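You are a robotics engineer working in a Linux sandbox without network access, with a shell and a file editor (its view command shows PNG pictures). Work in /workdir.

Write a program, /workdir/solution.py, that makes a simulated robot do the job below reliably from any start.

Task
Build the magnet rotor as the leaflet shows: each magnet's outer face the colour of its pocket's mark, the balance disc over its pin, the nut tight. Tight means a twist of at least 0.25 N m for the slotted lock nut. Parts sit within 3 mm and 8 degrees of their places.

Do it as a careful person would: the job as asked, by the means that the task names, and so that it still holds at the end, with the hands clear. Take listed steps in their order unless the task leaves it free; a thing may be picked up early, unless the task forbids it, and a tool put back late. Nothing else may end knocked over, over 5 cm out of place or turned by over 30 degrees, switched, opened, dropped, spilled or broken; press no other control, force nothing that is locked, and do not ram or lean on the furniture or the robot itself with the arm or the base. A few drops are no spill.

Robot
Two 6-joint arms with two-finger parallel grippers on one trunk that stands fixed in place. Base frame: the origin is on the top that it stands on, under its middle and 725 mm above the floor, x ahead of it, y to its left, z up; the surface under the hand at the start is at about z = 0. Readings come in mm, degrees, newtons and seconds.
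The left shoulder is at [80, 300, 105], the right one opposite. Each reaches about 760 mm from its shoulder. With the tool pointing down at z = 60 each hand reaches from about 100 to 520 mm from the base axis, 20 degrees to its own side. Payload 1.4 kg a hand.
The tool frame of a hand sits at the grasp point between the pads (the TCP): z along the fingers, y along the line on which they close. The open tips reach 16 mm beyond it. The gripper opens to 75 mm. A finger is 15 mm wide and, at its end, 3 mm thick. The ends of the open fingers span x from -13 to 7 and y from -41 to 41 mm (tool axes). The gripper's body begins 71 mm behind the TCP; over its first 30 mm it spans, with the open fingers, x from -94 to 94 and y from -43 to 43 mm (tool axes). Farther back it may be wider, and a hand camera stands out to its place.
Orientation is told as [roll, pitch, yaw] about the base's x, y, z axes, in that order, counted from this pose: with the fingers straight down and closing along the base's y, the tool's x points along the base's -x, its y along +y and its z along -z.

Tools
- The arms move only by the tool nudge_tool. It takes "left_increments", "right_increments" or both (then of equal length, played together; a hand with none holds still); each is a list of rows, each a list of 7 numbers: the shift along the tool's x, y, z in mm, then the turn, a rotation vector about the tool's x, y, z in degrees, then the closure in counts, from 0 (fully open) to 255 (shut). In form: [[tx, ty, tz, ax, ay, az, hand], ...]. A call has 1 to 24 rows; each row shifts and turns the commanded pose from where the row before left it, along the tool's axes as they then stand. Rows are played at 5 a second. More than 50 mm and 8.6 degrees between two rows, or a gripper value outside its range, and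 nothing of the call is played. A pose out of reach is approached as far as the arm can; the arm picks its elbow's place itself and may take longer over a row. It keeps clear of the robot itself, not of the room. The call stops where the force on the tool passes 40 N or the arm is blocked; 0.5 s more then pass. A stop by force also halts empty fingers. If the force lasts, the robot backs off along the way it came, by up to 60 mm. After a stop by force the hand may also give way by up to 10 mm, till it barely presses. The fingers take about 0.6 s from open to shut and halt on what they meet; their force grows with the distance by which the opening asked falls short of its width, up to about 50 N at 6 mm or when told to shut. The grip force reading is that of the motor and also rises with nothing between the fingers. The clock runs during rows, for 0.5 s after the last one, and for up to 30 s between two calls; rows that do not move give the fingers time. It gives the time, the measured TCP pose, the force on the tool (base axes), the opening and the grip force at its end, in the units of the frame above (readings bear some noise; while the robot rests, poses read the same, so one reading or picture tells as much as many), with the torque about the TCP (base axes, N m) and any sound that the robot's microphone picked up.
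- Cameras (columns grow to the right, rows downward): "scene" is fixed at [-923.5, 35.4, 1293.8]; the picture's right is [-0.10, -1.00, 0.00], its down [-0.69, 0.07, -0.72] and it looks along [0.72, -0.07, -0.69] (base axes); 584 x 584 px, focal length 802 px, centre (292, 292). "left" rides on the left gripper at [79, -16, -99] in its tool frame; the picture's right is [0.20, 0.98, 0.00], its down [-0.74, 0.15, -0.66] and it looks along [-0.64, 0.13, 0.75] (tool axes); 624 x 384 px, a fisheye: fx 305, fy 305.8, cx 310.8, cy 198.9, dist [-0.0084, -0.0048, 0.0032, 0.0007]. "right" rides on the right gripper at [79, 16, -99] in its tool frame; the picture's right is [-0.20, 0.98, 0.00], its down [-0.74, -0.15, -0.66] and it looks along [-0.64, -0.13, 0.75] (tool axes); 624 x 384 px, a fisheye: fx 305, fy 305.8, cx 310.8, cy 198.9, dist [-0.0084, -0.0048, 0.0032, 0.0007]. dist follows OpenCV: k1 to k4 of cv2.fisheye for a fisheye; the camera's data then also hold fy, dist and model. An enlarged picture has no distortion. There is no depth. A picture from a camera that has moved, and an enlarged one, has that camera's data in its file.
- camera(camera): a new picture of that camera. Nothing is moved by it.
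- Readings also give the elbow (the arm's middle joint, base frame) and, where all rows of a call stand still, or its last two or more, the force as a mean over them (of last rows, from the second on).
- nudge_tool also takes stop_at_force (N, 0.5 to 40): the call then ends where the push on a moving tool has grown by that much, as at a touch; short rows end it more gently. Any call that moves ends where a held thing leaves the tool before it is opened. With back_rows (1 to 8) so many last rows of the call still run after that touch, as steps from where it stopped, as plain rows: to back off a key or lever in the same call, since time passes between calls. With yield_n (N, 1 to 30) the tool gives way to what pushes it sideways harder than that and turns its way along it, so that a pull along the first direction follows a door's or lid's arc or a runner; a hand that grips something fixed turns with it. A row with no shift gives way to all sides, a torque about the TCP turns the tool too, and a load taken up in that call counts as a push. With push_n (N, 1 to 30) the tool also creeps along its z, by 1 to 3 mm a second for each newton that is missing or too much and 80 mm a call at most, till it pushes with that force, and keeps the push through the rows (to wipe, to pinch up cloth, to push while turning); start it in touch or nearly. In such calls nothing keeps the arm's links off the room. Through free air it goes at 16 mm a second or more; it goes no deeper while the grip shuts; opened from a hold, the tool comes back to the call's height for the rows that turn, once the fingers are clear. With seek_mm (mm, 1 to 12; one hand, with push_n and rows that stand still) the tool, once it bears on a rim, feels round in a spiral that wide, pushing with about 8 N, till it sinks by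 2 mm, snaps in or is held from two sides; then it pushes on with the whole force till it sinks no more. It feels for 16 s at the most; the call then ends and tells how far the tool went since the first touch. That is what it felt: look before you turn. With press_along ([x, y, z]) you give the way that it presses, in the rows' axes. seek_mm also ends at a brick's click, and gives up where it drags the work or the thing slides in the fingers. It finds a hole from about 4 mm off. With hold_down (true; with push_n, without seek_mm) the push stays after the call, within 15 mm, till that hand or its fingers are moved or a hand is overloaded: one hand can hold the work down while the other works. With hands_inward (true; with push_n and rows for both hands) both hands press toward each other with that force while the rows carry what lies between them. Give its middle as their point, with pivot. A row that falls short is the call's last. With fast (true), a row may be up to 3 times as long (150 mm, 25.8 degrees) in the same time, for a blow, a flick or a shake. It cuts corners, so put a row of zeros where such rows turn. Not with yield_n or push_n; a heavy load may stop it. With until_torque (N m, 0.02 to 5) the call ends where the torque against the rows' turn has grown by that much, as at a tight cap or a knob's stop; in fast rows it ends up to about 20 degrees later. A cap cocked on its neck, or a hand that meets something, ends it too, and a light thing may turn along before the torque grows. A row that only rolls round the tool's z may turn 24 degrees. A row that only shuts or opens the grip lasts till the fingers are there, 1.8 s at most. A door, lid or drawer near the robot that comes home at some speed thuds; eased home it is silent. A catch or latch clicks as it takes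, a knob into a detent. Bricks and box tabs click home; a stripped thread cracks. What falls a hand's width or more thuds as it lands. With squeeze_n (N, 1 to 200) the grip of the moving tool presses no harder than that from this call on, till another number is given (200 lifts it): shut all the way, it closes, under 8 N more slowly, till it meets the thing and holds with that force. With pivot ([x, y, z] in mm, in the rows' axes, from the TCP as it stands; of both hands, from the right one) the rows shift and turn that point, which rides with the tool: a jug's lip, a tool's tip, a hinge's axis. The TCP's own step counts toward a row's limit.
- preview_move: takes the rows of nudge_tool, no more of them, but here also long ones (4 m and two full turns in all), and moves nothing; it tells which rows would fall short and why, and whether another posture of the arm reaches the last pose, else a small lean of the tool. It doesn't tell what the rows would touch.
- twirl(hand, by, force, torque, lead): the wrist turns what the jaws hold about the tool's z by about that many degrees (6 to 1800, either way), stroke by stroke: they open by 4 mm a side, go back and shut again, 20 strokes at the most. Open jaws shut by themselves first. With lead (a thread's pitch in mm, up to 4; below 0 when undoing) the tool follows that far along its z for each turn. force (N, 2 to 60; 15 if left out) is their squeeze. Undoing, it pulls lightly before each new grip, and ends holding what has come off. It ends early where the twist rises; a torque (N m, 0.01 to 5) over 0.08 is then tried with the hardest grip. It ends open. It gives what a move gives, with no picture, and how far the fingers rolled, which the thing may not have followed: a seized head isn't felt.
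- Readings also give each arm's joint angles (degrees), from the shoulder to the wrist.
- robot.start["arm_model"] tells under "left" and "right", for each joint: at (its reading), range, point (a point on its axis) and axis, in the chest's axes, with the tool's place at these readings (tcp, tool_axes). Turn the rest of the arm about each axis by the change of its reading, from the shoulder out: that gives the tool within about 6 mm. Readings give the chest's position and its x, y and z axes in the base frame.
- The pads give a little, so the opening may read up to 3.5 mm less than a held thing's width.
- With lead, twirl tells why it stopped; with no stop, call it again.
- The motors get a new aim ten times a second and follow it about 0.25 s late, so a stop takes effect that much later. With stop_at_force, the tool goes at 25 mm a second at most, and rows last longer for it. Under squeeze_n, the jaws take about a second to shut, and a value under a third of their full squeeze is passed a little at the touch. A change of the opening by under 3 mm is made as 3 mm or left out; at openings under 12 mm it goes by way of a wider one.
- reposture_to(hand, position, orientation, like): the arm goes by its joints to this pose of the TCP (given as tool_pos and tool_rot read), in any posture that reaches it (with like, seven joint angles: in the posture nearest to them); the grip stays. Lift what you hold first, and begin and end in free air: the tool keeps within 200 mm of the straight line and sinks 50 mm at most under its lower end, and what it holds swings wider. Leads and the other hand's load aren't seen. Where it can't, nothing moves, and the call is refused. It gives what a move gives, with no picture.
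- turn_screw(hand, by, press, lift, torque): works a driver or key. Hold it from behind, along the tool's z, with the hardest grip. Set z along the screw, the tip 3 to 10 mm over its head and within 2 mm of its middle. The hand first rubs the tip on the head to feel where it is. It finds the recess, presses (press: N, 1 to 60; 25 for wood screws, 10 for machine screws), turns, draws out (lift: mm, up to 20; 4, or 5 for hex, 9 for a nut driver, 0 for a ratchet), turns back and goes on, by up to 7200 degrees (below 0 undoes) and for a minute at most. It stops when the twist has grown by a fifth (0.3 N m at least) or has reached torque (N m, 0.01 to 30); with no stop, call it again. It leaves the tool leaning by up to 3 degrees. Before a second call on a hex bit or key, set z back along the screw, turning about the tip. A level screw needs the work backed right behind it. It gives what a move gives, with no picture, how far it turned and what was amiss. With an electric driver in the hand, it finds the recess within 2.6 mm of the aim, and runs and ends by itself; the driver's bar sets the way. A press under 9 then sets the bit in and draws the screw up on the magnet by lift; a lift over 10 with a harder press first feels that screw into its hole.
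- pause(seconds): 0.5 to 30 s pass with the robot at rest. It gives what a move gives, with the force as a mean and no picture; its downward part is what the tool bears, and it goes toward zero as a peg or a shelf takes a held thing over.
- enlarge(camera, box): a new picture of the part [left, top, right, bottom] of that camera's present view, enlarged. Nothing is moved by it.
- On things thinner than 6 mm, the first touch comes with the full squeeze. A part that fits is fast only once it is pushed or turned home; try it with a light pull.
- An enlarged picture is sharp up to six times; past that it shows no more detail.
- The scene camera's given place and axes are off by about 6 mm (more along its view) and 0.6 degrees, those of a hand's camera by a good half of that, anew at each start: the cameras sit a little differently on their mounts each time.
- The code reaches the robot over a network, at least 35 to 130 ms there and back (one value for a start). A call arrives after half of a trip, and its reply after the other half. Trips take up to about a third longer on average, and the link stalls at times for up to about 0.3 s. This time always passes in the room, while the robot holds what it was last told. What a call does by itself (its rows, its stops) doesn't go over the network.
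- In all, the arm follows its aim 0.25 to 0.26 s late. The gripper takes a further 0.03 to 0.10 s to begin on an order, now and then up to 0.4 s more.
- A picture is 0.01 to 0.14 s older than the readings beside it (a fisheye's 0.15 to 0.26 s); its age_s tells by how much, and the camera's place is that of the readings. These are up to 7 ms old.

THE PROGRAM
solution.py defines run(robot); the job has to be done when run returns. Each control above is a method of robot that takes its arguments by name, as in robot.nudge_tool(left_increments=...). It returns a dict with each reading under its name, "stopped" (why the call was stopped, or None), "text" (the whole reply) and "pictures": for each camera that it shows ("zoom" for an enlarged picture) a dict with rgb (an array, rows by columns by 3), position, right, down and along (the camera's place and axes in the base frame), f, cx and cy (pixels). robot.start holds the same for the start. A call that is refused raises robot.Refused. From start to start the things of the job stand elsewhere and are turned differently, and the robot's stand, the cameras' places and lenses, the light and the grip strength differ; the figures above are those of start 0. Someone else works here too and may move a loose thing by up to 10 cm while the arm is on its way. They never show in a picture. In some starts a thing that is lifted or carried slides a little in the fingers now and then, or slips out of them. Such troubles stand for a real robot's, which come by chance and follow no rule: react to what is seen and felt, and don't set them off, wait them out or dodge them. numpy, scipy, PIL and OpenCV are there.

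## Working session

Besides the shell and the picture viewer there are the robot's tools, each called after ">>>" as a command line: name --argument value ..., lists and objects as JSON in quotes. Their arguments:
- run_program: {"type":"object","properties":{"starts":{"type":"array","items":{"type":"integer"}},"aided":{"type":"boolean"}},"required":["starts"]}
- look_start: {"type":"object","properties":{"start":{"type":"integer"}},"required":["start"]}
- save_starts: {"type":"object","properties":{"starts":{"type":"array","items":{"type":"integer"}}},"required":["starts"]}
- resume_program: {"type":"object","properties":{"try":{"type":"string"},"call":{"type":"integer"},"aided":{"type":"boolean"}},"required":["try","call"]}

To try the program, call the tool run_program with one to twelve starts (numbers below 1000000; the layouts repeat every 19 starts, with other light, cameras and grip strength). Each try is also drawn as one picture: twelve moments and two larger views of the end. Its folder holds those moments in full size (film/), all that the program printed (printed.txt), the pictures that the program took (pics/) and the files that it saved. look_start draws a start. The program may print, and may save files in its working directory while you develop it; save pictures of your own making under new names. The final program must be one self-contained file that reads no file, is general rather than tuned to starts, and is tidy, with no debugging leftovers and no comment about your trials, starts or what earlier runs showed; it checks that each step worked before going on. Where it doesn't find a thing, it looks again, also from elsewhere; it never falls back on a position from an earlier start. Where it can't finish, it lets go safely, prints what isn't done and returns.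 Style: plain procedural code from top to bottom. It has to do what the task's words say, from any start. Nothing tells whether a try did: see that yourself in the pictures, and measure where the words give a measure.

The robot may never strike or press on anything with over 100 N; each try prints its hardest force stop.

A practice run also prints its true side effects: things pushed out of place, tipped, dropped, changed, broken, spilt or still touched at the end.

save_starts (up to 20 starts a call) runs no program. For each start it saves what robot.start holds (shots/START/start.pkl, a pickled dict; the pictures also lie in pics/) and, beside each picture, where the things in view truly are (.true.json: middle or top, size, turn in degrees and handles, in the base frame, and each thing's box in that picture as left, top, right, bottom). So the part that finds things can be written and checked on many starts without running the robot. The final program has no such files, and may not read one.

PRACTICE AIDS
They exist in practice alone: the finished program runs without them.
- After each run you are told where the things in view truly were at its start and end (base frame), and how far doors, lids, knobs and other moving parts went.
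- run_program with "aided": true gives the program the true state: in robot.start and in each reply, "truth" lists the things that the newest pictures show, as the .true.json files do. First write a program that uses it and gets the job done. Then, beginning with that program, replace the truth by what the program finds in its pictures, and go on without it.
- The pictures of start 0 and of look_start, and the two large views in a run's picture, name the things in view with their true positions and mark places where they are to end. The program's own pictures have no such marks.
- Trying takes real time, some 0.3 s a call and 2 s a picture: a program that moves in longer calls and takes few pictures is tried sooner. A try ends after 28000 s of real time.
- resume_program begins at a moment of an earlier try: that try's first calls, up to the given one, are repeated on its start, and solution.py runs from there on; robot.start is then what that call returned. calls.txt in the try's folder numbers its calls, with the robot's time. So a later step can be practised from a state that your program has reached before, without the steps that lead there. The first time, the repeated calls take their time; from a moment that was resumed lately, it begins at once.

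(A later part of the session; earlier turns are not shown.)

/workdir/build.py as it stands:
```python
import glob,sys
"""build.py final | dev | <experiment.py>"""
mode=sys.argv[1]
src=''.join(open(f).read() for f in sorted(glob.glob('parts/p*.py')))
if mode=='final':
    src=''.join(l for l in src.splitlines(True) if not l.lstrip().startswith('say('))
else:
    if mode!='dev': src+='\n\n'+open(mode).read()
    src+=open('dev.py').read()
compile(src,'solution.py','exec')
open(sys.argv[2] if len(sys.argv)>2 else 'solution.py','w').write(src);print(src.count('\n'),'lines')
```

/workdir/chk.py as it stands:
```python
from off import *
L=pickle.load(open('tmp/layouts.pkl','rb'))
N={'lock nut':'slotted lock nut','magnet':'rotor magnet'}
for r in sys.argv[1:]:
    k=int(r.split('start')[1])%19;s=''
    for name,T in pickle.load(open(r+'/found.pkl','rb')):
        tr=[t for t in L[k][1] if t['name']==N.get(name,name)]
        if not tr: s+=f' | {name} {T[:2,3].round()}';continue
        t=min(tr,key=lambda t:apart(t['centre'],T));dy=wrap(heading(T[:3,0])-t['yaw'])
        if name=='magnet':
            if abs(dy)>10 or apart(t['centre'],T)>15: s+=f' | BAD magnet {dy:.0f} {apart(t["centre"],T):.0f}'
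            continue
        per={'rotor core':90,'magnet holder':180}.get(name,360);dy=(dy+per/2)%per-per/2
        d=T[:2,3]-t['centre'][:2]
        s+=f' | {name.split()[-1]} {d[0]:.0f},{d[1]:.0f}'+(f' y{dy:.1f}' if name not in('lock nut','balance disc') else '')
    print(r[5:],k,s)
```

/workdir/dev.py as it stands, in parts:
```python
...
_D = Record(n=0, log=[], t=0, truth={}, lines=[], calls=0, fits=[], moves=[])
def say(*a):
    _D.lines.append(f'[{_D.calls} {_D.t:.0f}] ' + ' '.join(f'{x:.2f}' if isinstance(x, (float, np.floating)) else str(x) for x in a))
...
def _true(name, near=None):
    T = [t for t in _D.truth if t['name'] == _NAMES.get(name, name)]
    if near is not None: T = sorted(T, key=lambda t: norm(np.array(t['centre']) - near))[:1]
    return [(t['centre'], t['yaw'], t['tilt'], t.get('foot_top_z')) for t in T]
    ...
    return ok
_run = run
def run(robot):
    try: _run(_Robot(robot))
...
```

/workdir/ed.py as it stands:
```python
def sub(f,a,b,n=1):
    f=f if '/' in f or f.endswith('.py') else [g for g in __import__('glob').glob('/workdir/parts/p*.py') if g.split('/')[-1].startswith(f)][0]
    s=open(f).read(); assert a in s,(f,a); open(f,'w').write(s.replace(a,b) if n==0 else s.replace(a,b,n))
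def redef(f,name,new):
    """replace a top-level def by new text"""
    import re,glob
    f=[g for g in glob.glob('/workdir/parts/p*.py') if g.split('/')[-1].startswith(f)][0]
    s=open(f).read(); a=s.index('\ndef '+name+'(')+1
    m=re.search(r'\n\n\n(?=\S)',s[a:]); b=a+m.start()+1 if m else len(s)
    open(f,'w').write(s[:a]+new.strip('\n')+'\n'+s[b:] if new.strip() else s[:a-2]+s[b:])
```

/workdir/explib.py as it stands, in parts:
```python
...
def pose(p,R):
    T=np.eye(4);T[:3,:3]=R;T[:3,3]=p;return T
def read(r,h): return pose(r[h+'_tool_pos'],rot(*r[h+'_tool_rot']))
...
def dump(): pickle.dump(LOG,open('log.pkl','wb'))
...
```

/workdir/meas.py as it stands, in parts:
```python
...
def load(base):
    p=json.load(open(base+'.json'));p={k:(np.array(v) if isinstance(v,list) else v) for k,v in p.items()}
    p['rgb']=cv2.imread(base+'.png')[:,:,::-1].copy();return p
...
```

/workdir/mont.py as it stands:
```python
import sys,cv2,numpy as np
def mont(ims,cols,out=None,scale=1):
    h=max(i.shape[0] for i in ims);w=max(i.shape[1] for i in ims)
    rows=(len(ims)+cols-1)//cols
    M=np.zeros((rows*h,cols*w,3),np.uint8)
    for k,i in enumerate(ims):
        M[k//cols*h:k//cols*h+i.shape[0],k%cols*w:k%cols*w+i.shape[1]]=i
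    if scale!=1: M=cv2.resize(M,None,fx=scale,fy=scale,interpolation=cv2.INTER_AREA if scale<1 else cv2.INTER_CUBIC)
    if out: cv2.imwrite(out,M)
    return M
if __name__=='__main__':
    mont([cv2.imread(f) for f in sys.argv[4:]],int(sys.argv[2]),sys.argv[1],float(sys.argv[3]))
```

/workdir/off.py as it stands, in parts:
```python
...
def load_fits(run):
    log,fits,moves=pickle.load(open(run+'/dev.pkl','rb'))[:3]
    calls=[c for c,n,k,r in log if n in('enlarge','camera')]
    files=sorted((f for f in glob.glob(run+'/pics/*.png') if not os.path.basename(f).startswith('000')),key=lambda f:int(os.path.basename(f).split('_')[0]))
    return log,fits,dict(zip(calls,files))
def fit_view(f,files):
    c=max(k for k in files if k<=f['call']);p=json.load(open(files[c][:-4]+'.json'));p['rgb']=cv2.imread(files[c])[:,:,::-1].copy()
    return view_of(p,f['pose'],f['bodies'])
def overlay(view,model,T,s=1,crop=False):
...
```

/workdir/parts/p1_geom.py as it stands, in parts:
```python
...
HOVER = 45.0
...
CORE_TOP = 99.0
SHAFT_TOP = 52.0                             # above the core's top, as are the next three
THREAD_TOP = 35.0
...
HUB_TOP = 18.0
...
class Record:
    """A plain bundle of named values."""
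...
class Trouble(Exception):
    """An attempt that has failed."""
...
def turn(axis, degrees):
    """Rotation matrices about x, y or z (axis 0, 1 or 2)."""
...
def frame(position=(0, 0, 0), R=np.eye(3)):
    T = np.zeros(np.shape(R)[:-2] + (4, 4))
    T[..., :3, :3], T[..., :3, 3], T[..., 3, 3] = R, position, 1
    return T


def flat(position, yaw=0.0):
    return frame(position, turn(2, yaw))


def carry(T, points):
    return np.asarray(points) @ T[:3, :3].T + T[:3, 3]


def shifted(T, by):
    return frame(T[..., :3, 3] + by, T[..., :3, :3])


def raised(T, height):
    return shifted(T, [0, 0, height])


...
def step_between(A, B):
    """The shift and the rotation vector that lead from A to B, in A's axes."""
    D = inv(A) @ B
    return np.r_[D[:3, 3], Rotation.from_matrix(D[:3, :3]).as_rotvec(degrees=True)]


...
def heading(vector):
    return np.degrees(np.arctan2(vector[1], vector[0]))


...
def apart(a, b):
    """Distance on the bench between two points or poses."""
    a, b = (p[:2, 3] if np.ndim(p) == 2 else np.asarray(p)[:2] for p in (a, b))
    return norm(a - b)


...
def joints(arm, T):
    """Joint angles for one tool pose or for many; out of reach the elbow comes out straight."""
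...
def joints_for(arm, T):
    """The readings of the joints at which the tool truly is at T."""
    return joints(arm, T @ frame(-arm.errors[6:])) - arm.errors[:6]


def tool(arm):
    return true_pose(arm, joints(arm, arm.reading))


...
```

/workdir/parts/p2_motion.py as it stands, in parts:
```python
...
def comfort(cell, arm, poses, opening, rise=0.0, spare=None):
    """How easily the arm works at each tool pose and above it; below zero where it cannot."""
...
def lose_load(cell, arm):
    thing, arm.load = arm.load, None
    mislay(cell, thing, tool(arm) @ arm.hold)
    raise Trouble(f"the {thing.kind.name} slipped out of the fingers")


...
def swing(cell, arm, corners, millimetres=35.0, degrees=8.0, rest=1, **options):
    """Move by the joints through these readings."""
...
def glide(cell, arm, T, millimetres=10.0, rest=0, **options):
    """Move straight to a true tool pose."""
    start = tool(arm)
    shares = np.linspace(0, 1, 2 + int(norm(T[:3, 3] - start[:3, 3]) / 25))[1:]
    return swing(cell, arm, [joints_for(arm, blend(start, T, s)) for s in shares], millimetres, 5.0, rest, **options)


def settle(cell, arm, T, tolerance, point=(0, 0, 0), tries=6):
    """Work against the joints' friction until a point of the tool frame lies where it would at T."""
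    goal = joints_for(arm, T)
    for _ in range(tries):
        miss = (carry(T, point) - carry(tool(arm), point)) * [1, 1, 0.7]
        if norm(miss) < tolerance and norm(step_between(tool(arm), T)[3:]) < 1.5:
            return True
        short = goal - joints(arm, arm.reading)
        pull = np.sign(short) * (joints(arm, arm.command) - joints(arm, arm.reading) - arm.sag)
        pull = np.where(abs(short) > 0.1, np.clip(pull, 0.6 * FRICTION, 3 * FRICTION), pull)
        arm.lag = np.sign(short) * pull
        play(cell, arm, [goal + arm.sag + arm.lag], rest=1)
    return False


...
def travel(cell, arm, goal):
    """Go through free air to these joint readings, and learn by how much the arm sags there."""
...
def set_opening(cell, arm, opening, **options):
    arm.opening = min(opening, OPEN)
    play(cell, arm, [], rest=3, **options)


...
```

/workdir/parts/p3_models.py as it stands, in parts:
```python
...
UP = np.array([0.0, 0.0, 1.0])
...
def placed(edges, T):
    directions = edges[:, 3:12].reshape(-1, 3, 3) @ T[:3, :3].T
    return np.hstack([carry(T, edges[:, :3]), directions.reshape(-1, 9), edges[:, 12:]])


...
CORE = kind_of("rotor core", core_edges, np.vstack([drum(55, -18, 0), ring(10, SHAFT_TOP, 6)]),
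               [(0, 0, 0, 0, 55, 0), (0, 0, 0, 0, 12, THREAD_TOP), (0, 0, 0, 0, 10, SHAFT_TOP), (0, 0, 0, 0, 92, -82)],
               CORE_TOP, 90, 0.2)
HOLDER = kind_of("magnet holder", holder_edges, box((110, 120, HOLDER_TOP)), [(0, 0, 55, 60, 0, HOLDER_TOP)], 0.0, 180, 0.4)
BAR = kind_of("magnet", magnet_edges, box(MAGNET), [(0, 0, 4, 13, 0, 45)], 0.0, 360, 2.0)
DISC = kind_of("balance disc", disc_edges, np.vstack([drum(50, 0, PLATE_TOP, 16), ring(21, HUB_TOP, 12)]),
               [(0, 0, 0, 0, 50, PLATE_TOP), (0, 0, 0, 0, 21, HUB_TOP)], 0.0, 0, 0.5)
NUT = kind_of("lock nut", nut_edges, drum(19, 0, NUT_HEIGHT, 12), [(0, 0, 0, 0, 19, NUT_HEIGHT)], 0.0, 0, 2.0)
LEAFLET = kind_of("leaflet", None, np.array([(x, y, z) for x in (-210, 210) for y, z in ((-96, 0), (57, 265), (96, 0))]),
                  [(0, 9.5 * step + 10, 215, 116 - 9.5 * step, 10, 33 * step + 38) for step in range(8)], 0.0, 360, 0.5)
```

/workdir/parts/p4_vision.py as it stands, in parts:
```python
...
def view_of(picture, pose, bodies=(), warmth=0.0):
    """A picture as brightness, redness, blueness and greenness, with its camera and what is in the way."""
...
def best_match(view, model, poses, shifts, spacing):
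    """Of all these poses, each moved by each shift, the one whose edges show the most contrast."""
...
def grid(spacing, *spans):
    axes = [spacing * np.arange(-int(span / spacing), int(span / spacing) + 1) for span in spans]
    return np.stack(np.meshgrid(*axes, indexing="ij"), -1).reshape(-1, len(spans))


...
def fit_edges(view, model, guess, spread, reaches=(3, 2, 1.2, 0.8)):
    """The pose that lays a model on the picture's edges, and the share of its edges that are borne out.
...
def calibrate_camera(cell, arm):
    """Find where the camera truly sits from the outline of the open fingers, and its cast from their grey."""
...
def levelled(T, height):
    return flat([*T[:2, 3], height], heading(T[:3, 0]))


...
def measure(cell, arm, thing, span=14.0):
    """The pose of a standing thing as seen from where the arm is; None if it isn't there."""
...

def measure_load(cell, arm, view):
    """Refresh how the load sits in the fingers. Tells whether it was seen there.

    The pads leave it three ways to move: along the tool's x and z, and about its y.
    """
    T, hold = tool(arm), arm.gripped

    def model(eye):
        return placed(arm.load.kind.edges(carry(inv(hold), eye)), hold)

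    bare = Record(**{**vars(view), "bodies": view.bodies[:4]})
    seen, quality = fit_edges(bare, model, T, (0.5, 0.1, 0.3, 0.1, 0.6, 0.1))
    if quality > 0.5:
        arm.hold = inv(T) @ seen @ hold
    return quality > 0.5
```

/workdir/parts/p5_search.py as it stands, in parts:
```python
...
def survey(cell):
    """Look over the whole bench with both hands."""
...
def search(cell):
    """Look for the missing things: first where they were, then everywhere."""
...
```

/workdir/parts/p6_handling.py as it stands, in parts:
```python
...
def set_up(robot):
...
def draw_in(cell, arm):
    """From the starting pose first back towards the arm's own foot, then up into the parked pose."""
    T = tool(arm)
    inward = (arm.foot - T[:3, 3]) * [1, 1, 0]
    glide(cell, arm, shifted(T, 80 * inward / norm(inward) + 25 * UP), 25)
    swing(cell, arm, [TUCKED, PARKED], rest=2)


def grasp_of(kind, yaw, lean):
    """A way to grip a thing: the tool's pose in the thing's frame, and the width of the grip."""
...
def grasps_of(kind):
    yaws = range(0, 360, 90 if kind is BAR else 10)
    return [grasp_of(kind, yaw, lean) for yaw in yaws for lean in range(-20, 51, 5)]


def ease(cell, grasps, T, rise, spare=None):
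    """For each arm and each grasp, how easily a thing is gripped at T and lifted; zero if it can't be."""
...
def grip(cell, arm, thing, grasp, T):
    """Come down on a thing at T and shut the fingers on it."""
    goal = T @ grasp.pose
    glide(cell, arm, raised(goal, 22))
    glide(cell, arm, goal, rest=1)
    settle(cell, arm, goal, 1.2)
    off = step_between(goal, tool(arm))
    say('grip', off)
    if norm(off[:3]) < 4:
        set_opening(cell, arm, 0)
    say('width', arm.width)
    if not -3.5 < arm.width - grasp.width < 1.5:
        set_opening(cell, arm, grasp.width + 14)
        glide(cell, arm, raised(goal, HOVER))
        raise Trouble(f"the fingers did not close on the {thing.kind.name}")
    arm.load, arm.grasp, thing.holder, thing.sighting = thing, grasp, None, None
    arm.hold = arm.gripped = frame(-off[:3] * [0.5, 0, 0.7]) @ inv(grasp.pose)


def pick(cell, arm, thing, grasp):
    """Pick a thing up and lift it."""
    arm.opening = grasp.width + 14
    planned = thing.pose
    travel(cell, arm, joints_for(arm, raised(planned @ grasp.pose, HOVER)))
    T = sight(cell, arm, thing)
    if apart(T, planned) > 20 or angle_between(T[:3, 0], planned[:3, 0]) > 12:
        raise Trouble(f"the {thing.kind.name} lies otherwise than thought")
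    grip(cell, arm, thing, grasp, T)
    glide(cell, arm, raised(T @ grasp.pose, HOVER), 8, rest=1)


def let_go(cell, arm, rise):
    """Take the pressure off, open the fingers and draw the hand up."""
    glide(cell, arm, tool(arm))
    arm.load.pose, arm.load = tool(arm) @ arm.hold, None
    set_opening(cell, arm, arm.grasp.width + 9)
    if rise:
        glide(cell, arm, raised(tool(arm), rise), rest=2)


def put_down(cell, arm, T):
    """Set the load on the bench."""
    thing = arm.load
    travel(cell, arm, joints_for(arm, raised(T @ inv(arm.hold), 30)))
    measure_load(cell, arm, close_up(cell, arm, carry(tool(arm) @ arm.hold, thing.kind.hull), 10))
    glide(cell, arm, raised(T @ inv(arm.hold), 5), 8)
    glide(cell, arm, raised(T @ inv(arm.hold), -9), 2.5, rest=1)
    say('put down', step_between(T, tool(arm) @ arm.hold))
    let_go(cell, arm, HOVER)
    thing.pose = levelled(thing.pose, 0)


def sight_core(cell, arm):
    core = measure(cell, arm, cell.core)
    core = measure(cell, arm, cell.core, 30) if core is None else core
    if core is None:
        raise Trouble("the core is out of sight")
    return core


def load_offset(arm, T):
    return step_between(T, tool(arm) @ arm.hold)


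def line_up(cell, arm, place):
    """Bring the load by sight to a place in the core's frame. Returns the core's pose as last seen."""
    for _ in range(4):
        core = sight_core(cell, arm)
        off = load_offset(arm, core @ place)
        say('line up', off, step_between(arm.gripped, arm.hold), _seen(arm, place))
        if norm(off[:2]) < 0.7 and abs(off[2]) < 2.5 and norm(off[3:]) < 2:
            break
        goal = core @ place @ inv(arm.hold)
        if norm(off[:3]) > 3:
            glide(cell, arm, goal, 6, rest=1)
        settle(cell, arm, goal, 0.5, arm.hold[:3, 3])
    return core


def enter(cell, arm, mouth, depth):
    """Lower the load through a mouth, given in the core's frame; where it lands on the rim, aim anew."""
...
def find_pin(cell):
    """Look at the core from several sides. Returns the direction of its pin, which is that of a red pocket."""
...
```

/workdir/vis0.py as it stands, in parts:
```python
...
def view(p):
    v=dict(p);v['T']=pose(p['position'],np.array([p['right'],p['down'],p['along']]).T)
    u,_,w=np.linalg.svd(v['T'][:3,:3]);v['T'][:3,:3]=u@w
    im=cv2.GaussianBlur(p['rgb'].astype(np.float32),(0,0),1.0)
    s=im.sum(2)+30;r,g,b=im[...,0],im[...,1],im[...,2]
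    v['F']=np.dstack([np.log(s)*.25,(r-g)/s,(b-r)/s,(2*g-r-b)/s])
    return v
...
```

View /workdir/tmp/a.jpg

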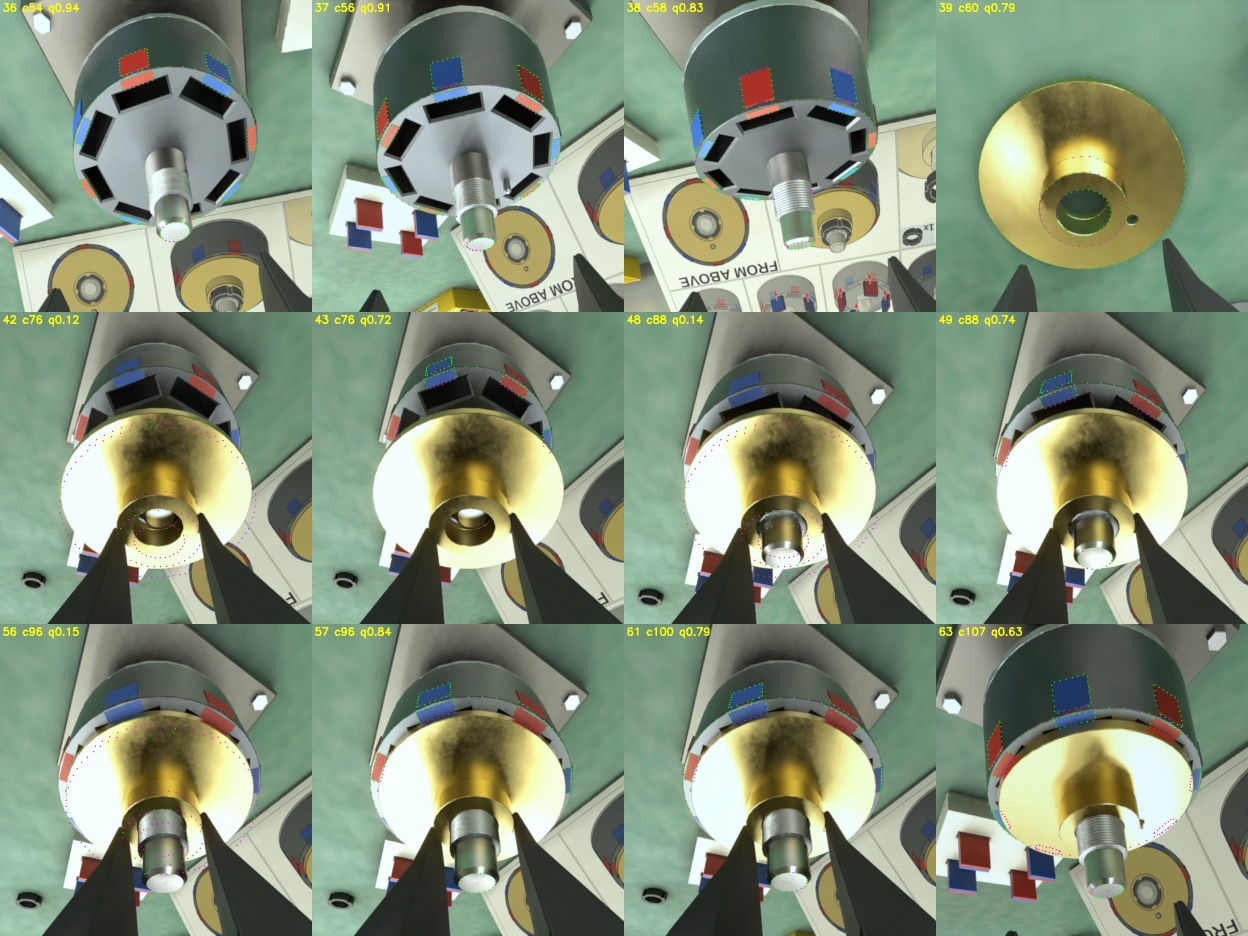

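```bash
cd /workdir && python - <<'E'
import pickle,numpy as np
log,fits,moves=pickle.load(open('runs/015_start1/dev.pkl','rb'))
for c,n,k,r in log:
    if 59<=c<=70 and n=='nudge_tool': print(c,len(k['right_increments']),r['right_tool_pos'],r['right_tool_rot'],r['right_width'],r['right_gripper_force'],r['right_force'])
E
grep -E '^\[(59|6[0-9]) ' runs/015_start1/dev.txt | cut -c1-200; ls runs/015_start1/film; head -c 600 runs/015_start1/printed.txt
```

```text
59 24 [168.0, 84.4, 72.5] [-1.6, -7.0, 177.2] 55.9 0.1 [0.7, -1.3, 1.2]
61 3 [167.7, 89.7, 51.5] [-2.2, -8.0, 177.0] 55.9 0.0 [-0.3, -0.8, 1.4]
62 4 [168.5, 88.3, 30.1] [-2.1, -7.7, 177.1] 55.9 0.1 [-0.9, -1.4, 1.5]
63 2 [168.8, 88.2, 30.3] [-2.1, -7.7, 177.0] 55.9 0.1 [-1.5, -3.8, 0.9]
64 3 [169.0, 87.8, 30.6] [-1.9, -7.7, 177.0] 41.0 57.5 [-1.7, -6.4, -0.3]
65 9 [169.5, 84.3, 61.5] [0.1, -8.1, 176.6] 41.0 56.8 [-0.8, -0.7, -6.4]
66 24 [303.4, -158.9, 247.3] [4.5, -21.1, 3.3] 41.0 57.2 [0.4, 2.1, -5.0]
67 7 [335.2, -161.6, 182.5] [-2.8, -11.8, -3.5] 41.0 57.1 [-1.1, 0.1, -2.7]
69 3 [335.0, -163.4, 168.3] [-3.3, -12.0, -3.0] 41.0 56.4 [4.5, 2.9, -0.9]
70 2 [334.0, -163.2, 174.6] [-2.4, -13.0, -3.5] 41.0 57.2 [0.4, 1.0, -5.4]
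[59 120] travel right [77.4 27.  82.3 70.8  6.6 99.2] [ 0.5  1.7  0.5 -0.2  0.1 -0.1] [ 0.4 -0.2 -2.  -0.   3.7  0.6]
[60 120] fit 39 q 0.79 n 169 [-0.6  0.9  4.2 -1.6  0.  -0. ]
[60 120] hole 0.16 0.09 2.00
[63 124] grip [-0.9  0.6  0.5 -0.   0.  -0.2]
[64 125] width 41.00
[65 128] true [([171.0, 75.0, 40.0], 134.0, 2, [28.0, 51.0])]
[67 135] travel right [ 26.9   8.8  79.1  81.9  -8.2 -30. ] [-2.4 -0.6 -0.2 -0.6 -0.7 -0.1] [ 0.4  2.  -2.  -0.   3.7  0.6]
[68 135] fit 40 q 0.09 n 154 [-0.2  0.  -0.  -0.  -0.1  0. ]
[68 135] fit 41 q 0.63 n 96 [ 0.2 -1.2 -3.2 -0.5 -0.2  0.2]
[68 135] line up [ 0.9  0.6  4.2  0.9  1.6 -0.3] [-0. -0.  0. -0.  0.  0.] [([330.0, -162.0, 160.0], -44.0, 1, [151.0, 170.0])]
00_0s.png
01_15s.png
02_29s.png
03_47s.png
04_61s.png
05_76s.png
06_93s.png
07_113s.png
08_128s.png
09_152s.png
10_170s.png
11_187s.png
```

```bash
cd /workdir && python - <<'E'
from off import *
log,fits,files=load_fits('runs/015_start1')
for c,n,k,r in log:
    if c in(95,97,99): print(c,r['right_tool_pos'])
f=fits[38];v=fit_view(f,files)
ims=[overlay(v,disc_edges,f['T'],2,True)]
for dz in(-4,-8):
    eye=v.pose[:3,3];d=f['T'][:3,3]-eye
    G=shifted(f['T'],d*dz/d[2]);T,q=fit_edges(v,disc_edges,G,(20,20,15,3,3,.01),(1.2,.8));print(q,step_between(f['T'],T));ims.append(overlay(v,disc_edges,T,2,True))
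mont(ims,3,'tmp/a.jpg')
E
```

```text
95 [335.7, -160.7, 130.9]
97 [335.6, -160.8, 130.8]
99 [336.0, -160.9, 129.6]
0.4523809523809524 [ 0.8  -1.7  -2.23 -0.45 -0.49  0.  ]
0.18823529411764706 [ 1.86 -2.8  -6.67  1.32 -0.42  0.  ]
```

View /workdir/tmp/a.jpg

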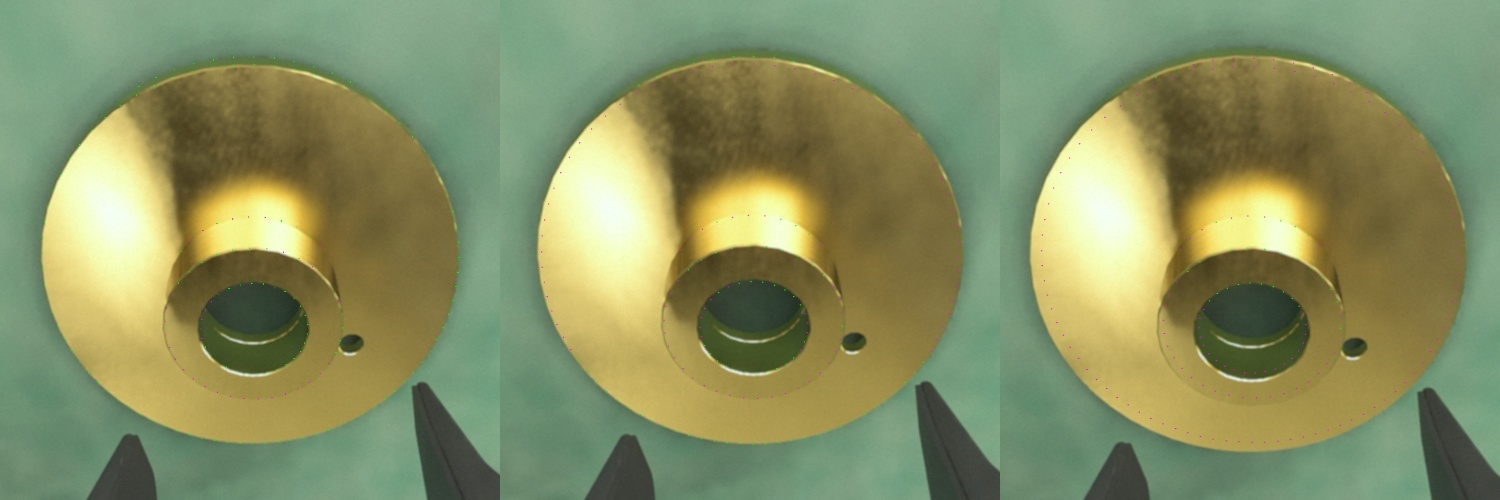

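```bash
cd /workdir && python - <<'E'
import pickle
log,fits,moves=pickle.load(open('runs/015_start1/dev.pkl','rb'))
rows={c:k['right_increments'] for c,n,k,r in log if c in(65,66,67)}
open('solution.py','w').write(f'''
R={rows!r}
def run(robot):
    def look(tag,r):
        p=robot.enlarge(camera='right',box=[200,100,440,340])
        print(tag,r['right_tool_pos'],r['right_width'],[(t['centre'],t['tilt']) for t in p['truth'] if 'disc' in t['name']])
    z=[[0,0,0,0,0,0,255]]
    look('grip',robot.nudge_tool(right_increments=z))
    look('lift',robot.nudge_tool(right_increments=R[65]))
    look('wait',robot.pause(seconds=10))
    for i in range(0,24,8): look(i,robot.nudge_tool(right_increments=R[66][i:i+8]+z))
    look('end',robot.nudge_tool(right_increments=R[67]))
    look('wait',robot.pause(seconds=10))
''')
E
sed -n 60,68p runs/015_start1/calls.txt | cut -c1-120
```

```text
60 119.7 s enlarge
61 121.5 s nudge_tool
62 122.9 s nudge_tool
63 123.9 s nudge_tool
64 125.3 s nudge_tool
65 127.7 s nudge_tool
66 133.3 s nudge_tool
67 135.3 s nudge_tool
68 135.4 s enlarge
```

>>> resume_program --try "015_start1" --call 64 --aided true

```text
start 1: the program ran to its end; ended at 159 s after 16 calls; force stops 0; side effects: pm disc is still touched; picture: runs/016_start1/film.png
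truly, at the start (base frame, mm): rotor magnet middle [156.0, -82.0, 27.0], turned -56.0 degrees; rotor magnet middle [183.0, -122.0, 27.0], turned -56.0 degrees; rotor magnet middle [236.0, -86.0, 27.0], turned -56.0 degrees; rotor magnet middle [456.0, -286.0, 27.0], turned 140.0 degrees; rotor magnet middle [497.0, -236.0, 27.0], turned -40.0 degrees; rotor magnet middle [493.0, -316.0, 27.0], turned -40.0 degrees; rotor magnet middle [534.0, -267.0, 27.0], turned 140.0 degrees; balance disc middle [171.0, 77.0, 9.0], turned 135.0 degrees; magnet holder middle [495.0, -276.0, 10.0], turned -40.0 degrees; rotor core middle [332.0, -163.0, 84.0], turned -45.0 degrees; magnet holder middle [196.0, -84.0, 10.0], turned -56.0 degrees; leaflet middle [517.0, 0.0, 133.0], turned -51.0 degrees
truly, at the end (base frame, mm): rotor magnet middle [156.0, -82.0, 27.0], turned -56.0 degrees; rotor magnet middle [209.0, -46.0, 27.0], turned 124.0 degrees; rotor magnet middle [183.0, -122.0, 27.0], turned -56.0 degrees; rotor magnet middle [236.0, -86.0, 27.0], turned -56.0 degrees; rotor magnet middle [456.0, -286.0, 27.0], turned 140.0 degrees; rotor magnet middle [497.0, -236.0, 27.0], turned -40.0 degrees; rotor magnet middle [493.0, -316.0, 27.0], turned -40.0 degrees; rotor magnet middle [534.0, -267.0, 27.0], turned 140.0 degrees; balance disc middle [330.0, -164.0, 160.0], turned -44.0 degrees; slotted lock nut middle [533.0, -448.0, 7.0], turned 9.0 degrees; rotor core middle [332.0, -163.0, 84.0], turned -45.0 degrees; magnet holder middle [196.0, -84.0, 10.0], turned -56.0 degrees; leaflet middle [517.0, 0.0, 133.0], turned -51.0 degrees; magnet holder middle [495.0, -276.0, 10.0], turned -40.0 degrees
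grip [169.1, 87.7, 30.3] 41.0 [([171.0, 77.0, 9.0], 0)]
lift [169.1, 84.8, 62.7] 41.0 [([170.0, 75.0, 41.0], 2)]
wait [169.7, 85.3, 63.9] 41.0 [([171.0, 75.0, 42.0], 2)]
0 [245.4, 14.4, 114.1] 41.0 [([243.0, 5.0, 87.0], 2)]
8 [290.8, -78.2, 185.8] 41.0 [([286.0, -82.0, 161.0], 2)]
16 [302.2, -158.7, 245.9] 41.0 [([299.0, -156.0, 223.0], 11)]
end [335.2, -163.5, 183.6] 41.0 [([330.0, -163.0, 161.0], 1)]
wait [335.1, -163.8, 182.9] 41.0 [([330.0, -164.0, 160.0], 1)]
```

```bash
cd /workdir && python mont.py tmp/a.jpg 4 0.5 $(ls runs/016_start1/pics/*zoom.png | tail -8); grep -E ' fit [12] |cam' runs/015_start1/dev.txt
```

```text
[3 4] fit 1 q 1.00 n 56 [ 0.5  0.3 -0.   0.  -0.  -0. ]
[6 10] fit 2 q 1.00 n 56 [ 0.1 -0.4  1.9  0.  -0.  -0. ]
```

View /workdir/tmp/a.jpg

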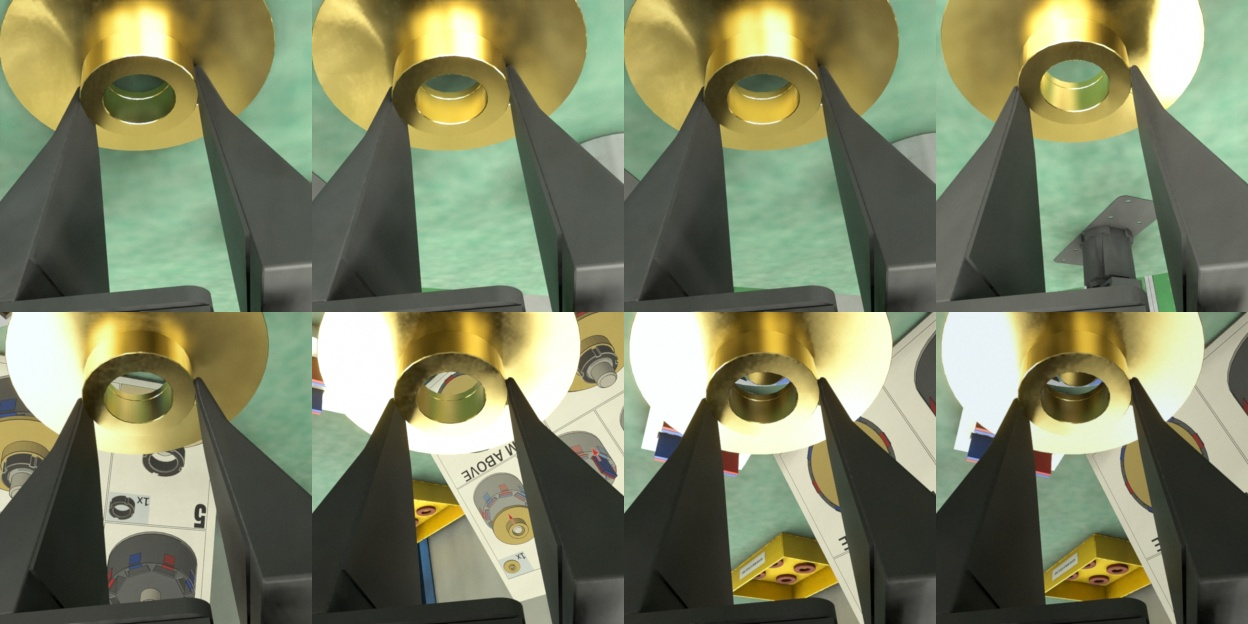

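```bash
cd /workdir
python - <<'E'
from ed import *
redef('p4','measure_load','''
def measure_load(cell, arm, view):
    """Refresh how the load sits in the fingers. Tells whether it was seen there.

    The pads leave it three ways to slide: along the tool's x and z, and about its y.
    """
    T, hold = tool(arm), arm.gripped

    def model(eye):
        return placed(arm.load.kind.edges(carry(inv(hold), eye)), hold)

    bare = Record(**{**vars(view), "bodies": view.bodies[:4]})
    seen, quality = fit_edges(bare, model, T, (0.5, 0.1, 0.3, 0.1, 0.6, 0.1))
    step = step_between(T, seen)
    if quality < 0.6 or norm(step[:3]) > 1.5 or norm(step[3:]) > 1.5:
        pad = frame((0, 0, 10))
        poses = [T @ pad @ frame(R=turn(1, pitch)) @ inv(pad) for pitch in range(-24, 25, 3)]
        shifts = (grid(1.0, 10, 0, 10) + [0, 0, 6]) @ T[:3, :3].T
        slid, better = fit_edges(bare, model, best_match(bare, model, poses, shifts, 1.5), (3, 0.1, 3, 0.1, 5, 0.1))
        say('slid?', quality, step, better, step_between(T, slid))
        if better > max(0.5, quality):
            seen, quality = slid, better
            arm.gripped = inv(T) @ seen @ hold
    if quality > 0.5:
        arm.hold = inv(T) @ seen @ hold
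        view.bodies[4] = carry(T @ arm.hold, arm.load.kind.hull)
    return quality > 0.5
''')
sub('p2','''def settle(cell''','''def float_to(cell, arm, T, millimetres=10.0):
    """Glide through free air, learn from the miss how the arm sags, and make up for it."""
    goal = joints_for(arm, T)
    for _ in range(3):
        moving = abs(goal - joints(arm, arm.reading)) > 0.6
        glide(cell, arm, T, millimetres, rest=1)
        short = goal - joints(arm, arm.reading)
        say('float', step_between(T, tool(arm)), short * 10, moving * 1)
        if apart(T, tool(arm)) < 2.5 and abs(T[2, 3] - tool(arm)[2, 3]) < 2.5:
            return
        arm.sag += 0.8 * short.clip(-2.5, 2.5) * moving


def settle(cell''')
sub('p2','''    thing, arm.load = arm.load, None
''','''    thing, arm.load, arm.sag = arm.load, None, arm.bare_sag
''')
sub('p6','''    glide(cell, arm, raised(goal, 22))
''','''    float_to(cell, arm, raised(goal, 22))
''')
sub('p6','''    arm.load, arm.grasp, thing.holder, thing.sighting = thing, grasp, None, None
''','''    arm.load, arm.grasp, arm.bare_sag = thing, grasp, arm.sag.copy()
    thing.holder = thing.sighting = None
''')
sub('p6','''    glide(cell, arm, raised(T @ grasp.pose, HOVER), 8, rest=1)''','''    float_to(cell, arm, raised(T @ grasp.pose, HOVER), 8)''')
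sub('p6','''    glide(cell, arm, tool(arm))
''','''    arm.sag = arm.bare_sag
    glide(cell, arm, tool(arm))
''')
sub('p6','''            glide(cell, arm, goal, 6, rest=1)
''','''            float_to(cell, arm, goal, 6)
''')
s=open('dev.py').read()
s=s.replace("_run = run\n",'''_KINDS = dict(CORE=CORE, HOLDER=HOLDER, BAR=BAR, DISC=DISC, NUT=NUT, LEAFLET=LEAFLET)
class _P(_pk.Pickler):
    def persistent_id(s, o):
        if isinstance(o, _Robot): return 'robot'
        if isinstance(o, Record):
            for k, v in _KINDS.items():
                if o is v: return k
            if hasattr(o, 'features') and not any(o is a.lens for a in s.cell.arms): return 'view'
    def reducer_override(s, o):
        if o is Record: return (eval, ('__import__("types").SimpleNamespace',))
        return NotImplemented
def _save(cell):
    def pack(o, memo):
        if isinstance(o, _Robot): return ('@', 'robot')
        if isinstance(o, Record):
            for k, v in _KINDS.items():
                if o is v: return ('@', k)
            if hasattr(o, 'features'): return None
            if id(o) not in memo:
                memo[id(o)] = d = {'@': 1}; d.update({k: pack(v, memo) for k, v in vars(o).items()})
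            return memo[id(o)]
        if isinstance(o, list): return [pack(v, memo) for v in o]
        return o
    _pk.dump(pack(cell, {}), open(f'cell{_D.calls}.pkl', 'wb'))
def _load(blob, robot):
    def un(o, memo):
        if isinstance(o, tuple) and len(o) == 2 and isinstance(o[0], str) and o[0] == '@': return robot if o[1] == 'robot' else _KINDS[o[1]]
        if isinstance(o, dict) and '@' in o:
            if id(o) not in memo:
                memo[id(o)] = r = Record(); vars(r).update({k: un(v, memo) for k, v in o.items() if k != '@'})
            return memo[id(o)]
        if isinstance(o, list): return [un(v, memo) for v in o]
        return o
    d = _pk.loads(blob); cell = un(d, {})
    for arm in cell.arms: arm.lens = view_of(robot.r.camera(camera=arm.name)['pictures'][arm.name], np.eye(4))
    return cell
_run = run
''')
a=s.index('class _P(');b=s.index('def _save');s=s[:a]+s[b:]
open('dev.py','w').write(s)
s=open('build.py').read()
s=s.replace("    src+=open('dev.py').read()\n","    src+=open('dev.py').read()\n    import os\n    if os.environ.get('CELL'): src+='_BLOB = '+repr(open(os.environ['CELL'],'rb').read())+'\\n'\n")
open('build.py','w').write(s)
E
cat >> parts/p6_handling.py <<'E'


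def best_stroke(cell, thing, heights):
    """The arm, the lean and the range of the hand's yaw for turning a thing on the shaft as far as can be."""
    yaws, best = np.arange(0, 720, 5), (0, None)
    for arm, lean in itertools.product(cell.arms, range(0, 41, 5)):
        grasp = grasp_of(thing.kind, 0, lean)
        poses = cell.core.pose @ frame(heights[0] * UP, turn(2, yaws)) @ grasp.pose
        fit = comfort(cell, arm, poses, grasp.width + 14, heights[1] - heights[0], thing) > 6
        ends = np.flatnonzero(np.diff(np.r_[0, fit, 0])).reshape(-1, 2)
        for first, beyond in ends:
            score = min(yaws[beyond - 1] - yaws[first], 200) - lean
            if score > best[0]:
                best = score, Record(arm=arm, lean=lean, low=yaws[first], high=yaws[beyond - 1])
    if best[1] is None:
        raise Trouble(f"no arm can turn the {thing.kind.name}")
    return best[1]


def sweep(cell, arm, axis, grasp, degrees, sink=0.0, pace=8.0, **options):
    """Take the hand round an upright axis, from this grasp of a thing at the axis' origin."""
    shares = np.linspace(0, 1, 2 + int(abs(degrees) / 7.5))[1:]
    corners = [joints_for(arm, axis @ flat(-share * sink * UP, share * degrees) @ grasp.pose) for share in shares]
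    return swing(cell, arm, corners, 30.0, pace, **options)
E
cat > e5.py <<'E'
def run(robot):
    cell = set_up(robot)
    for arm in cell.arms:
        draw_in(cell, arm); calibrate_camera(cell, arm)
    survey(cell); search(cell)
    pin = find_pin(cell); say('pin', pin + heading(cell.core.pose[:3, 0]))
    disc, nut = ([t for t in cell.things if t.kind is k][0] for k in (DISC, NUT))
    for thing, top in ((disc, 0), (nut, HUB_TOP)):
        G = grasps_of(thing.kind)
        for attempt in range(3):
            a = ease(cell, G, thing.pose, HOVER, thing)
            best = (0,)
            for dy in (0, 10, -10, 20, -20, 40, -40, 60, -60, 90, -90, 120, -120, 150, -150, 180):
                b = np.minimum(a, ease(cell, G, cell.core.pose @ flat((0, 0, top), pin + dy), 62 - top, thing))
                b = b - abs(dy) * .03 * (b > 0) * (thing is disc)
                if b.max() > best[0]: best = (b.max(), dy, *np.unravel_index(b.argmax(), b.shape))
            s, dy, side, g = best; arm, g = cell.arms[side], G[g]; say('plan', best, g.lean, heading(disc.pose[:3, 0]))
            try: pick(cell, arm, thing, g); break
            except Trouble as e: say(e)
        place = flat((0, 0, 0), pin + dy)
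        travel(cell, arm, joints_for(arm, cell.core.pose @ raised(place, SHAFT_TOP + 12) @ inv(arm.hold)))
        core = enter(cell, arm, raised(place, SHAFT_TOP), 12)
        for z in (20, 5, -5) if thing is disc else (36, 32, 28, 24):
            glide(cell, arm, core @ raised(place, z) @ inv(arm.hold), 3, rest=2)
            say('z', z, load_offset(arm, core @ place), _D.log[-1][3][arm.name + '_force'])
            c = measure(cell, arm, cell.core); say('   seen', None if c is None else load_offset(arm, c @ place), _true(thing.kind.name))
        let_go(cell, arm, 30 if thing is nut else HOVER)
        thing.pose = levelled(thing.pose, thing.pose[2, 3])
        c = measure(cell, arm, cell.core); say('left', _true(thing.kind.name))
        _save(cell)
    h = _true('lock nut')[0][3][0] - CORE_TOP
    s = best_stroke(cell, nut, (HUB_TOP, THREAD_TOP + 5)); arm = s.arm; say('stroke', arm.name, s.lean, s.low, s.high, h)
    g = grasp_of(NUT, s.high, s.lean)
    travel(cell, arm, joints_for(arm, cell.core.pose @ frame((0, 0, h + 25)) @ g.pose))
    for k in range(4):
        core = sight_core(cell, arm); t = _true('lock nut'); say('nut', t); h = t[0][0][2] - 6.5 - CORE_TOP
        axis = core @ frame(h * UP)
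        glide(cell, arm, axis @ g.pose, rest=1); settle(cell, arm, axis @ g.pose, 1.2)
        set_opening(cell, arm, 0); say('closed', arm.width, step_between(axis @ g.pose, tool(arm)), _D.log[-1][3][arm.name + '_moment'])
        ok = sweep(cell, arm, axis, g, s.low - s.high, 1.0, until_torque=.6)
        say('swept', ok, step_between(axis @ grasp_of(NUT, s.low, s.lean).pose, tool(arm)), _D.log[-1][3][arm.name + '_moment'], _D.log[-1][3][arm.name + '_force'])
        set_opening(cell, arm, 52)
        sweep(cell, arm, axis, grasp_of(NUT, s.low, s.lean), s.high - s.low, rest=2)
    _save(cell)
    core = sight_core(cell, arm); say('nut', _true('lock nut'))
E
python build.py e5.py
```

```text
1461 lines
```

>>> run_program --starts '[1]' --aided true

```text
start 1: the program crashed; ended at 110 s after 55 calls; force stops 0; side effects: none; picture: runs/017_start1/film.png
truly, at the start (base frame, mm): rotor magnet middle [156.0, -82.0, 27.0], turned -56.0 degrees; rotor magnet middle [183.0, -122.0, 27.0], turned -56.0 degrees; rotor magnet middle [236.0, -86.0, 27.0], turned -56.0 degrees; rotor magnet middle [456.0, -286.0, 27.0], turned 140.0 degrees; rotor magnet middle [497.0, -236.0, 27.0], turned -40.0 degrees; rotor magnet middle [493.0, -316.0, 27.0], turned -40.0 degrees; rotor magnet middle [534.0, -267.0, 27.0], turned 140.0 degrees; balance disc middle [171.0, 77.0, 9.0], turned 135.0 degrees; magnet holder middle [495.0, -276.0, 10.0], turned -40.0 degrees; rotor core middle [332.0, -163.0, 84.0], turned -45.0 degrees; magnet holder middle [196.0, -84.0, 10.0], turned -56.0 degrees; leaflet middle [517.0, 0.0, 133.0], turned -51.0 degrees
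truly, at the end (base frame, mm): rotor magnet middle [156.0, -82.0, 27.0], turned -56.0 degrees; rotor magnet middle [209.0, -46.0, 27.0], turned 124.0 degrees; rotor magnet middle [183.0, -122.0, 27.0], turned -56.0 degrees; rotor magnet middle [236.0, -86.0, 27.0], turned -56.0 degrees; rotor magnet middle [456.0, -286.0, 27.0], turned 140.0 degrees; rotor magnet middle [497.0, -236.0, 27.0], turned -40.0 degrees; rotor magnet middle [493.0, -316.0, 27.0], turned -40.0 degrees; rotor magnet middle [534.0, -267.0, 27.0], turned 140.0 degrees; balance disc middle [228.0, 39.0, 19.0], turned 112.0 degrees; slotted lock nut middle [533.0, -448.0, 7.0], turned 9.0 degrees; magnet holder middle [196.0, -84.0, 10.0], turned -56.0 degrees; rotor core middle [332.0, -163.0, 84.0], turned -45.0 degrees; leaflet middle [517.0, 0.0, 133.0], turned -51.0 degrees; magnet holder middle [495.0, -276.0, 10.0], turned -40.0 degrees
Traceback (most recent call last):
  File "solution.py", line 1459, in run
    try: _run(_Robot(robot))
         ~~~~^^^^^^^^^^^^^^^
  File "solution.py", line 1358, in run
    travel(cell, arm, joints_for(arm, cell.core.pose @ raised(place, SHAFT_TOP + 12) @ inv(arm.hold)))
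    ~~~~~~^^^^^^^^^^^^^^^^^^^^^^^^^^^^^^^^^^^^^^^^^^^^^^^^^^^^^^^^^^^^^^^^^^^^^^^^^^^^^^^^^^^^^^^^^^^^
  File "solution.py", line 407, in travel
    through = swing(cell, arm, route(cell, arm, goal), 35.0 if arm.load is None else 28.0, rest=2)
  File "solution.py", line 346, in swing
    return play(cell, arm, paced(arm, aims, millimetres, degrees), rest, **options)
  File "solution.py", line 1428, in play
    ok = _play(cell, arm, path, rest, **o)
  File "solution.py", line 308, in play
    lose_load(cell, arm)
    ~~~~~~~~~^^^^^^^^^^^
  File "solution.py", line 317, in lose_load
    raise Trouble(f"the {thing.kind.name} slipped out of the fingers")
<run_path>.Trouble: the balance disc slipped out of the fingers
```

```bash
cd /workdir; grep -vE '\] (spot|fit|travel|identify|slots|pin) ' runs/017_start1/dev.txt | cut -c1-220
```

```text
[24 43] hole 0.17 0.01 227.00
[38 71] leaflet [512.   4.   0.] 309 1.00
[45 89] plan (np.float64(28.0), 0, np.int64(1), np.int64(471)) 10 -134.26
[47 97] hole 0.17 0.11 0.50
[48 99] float [-1.3 -1.   1.6 -0.1 -0.3 -0.5] [-1.2 -2.9  1.5 -0.  -2.7 -4.3] [0 1 1 1 1 0]
[50 101] grip [ 0.2  1.2  0.3 -0.2  0.   0.1]
[51 102] width 41.00
[52 105] float [ 2.7  3.4 12.  -2.1 -0.2  0.3] [  0.4 -17.2  -2.5  -1.7   1.9  -1.8] [0 1 1 1 0 0]
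[53 106] float [-0.7 -2.7  5.6 -0.3 -0.9  0. ] [  0.4 -11.7   5.8   0.9  -8.   -1.2] [0 1 0 0 0 0]
[54 107] float [-0.5 -1.4 -1.9  0.6 -0.1 -0.3] [ 0.4  3.7 -1.1  3.5 -1.9 -1.9] [0 1 0 0 1 0]
[55 110] !! nudge_tool stopped in row 8 (right hand): the held thing left the tool; the commanded pose is now the measured one ['stopped in row 8 (right hand): the held thing left the tool; the commanded pose is now the 
```

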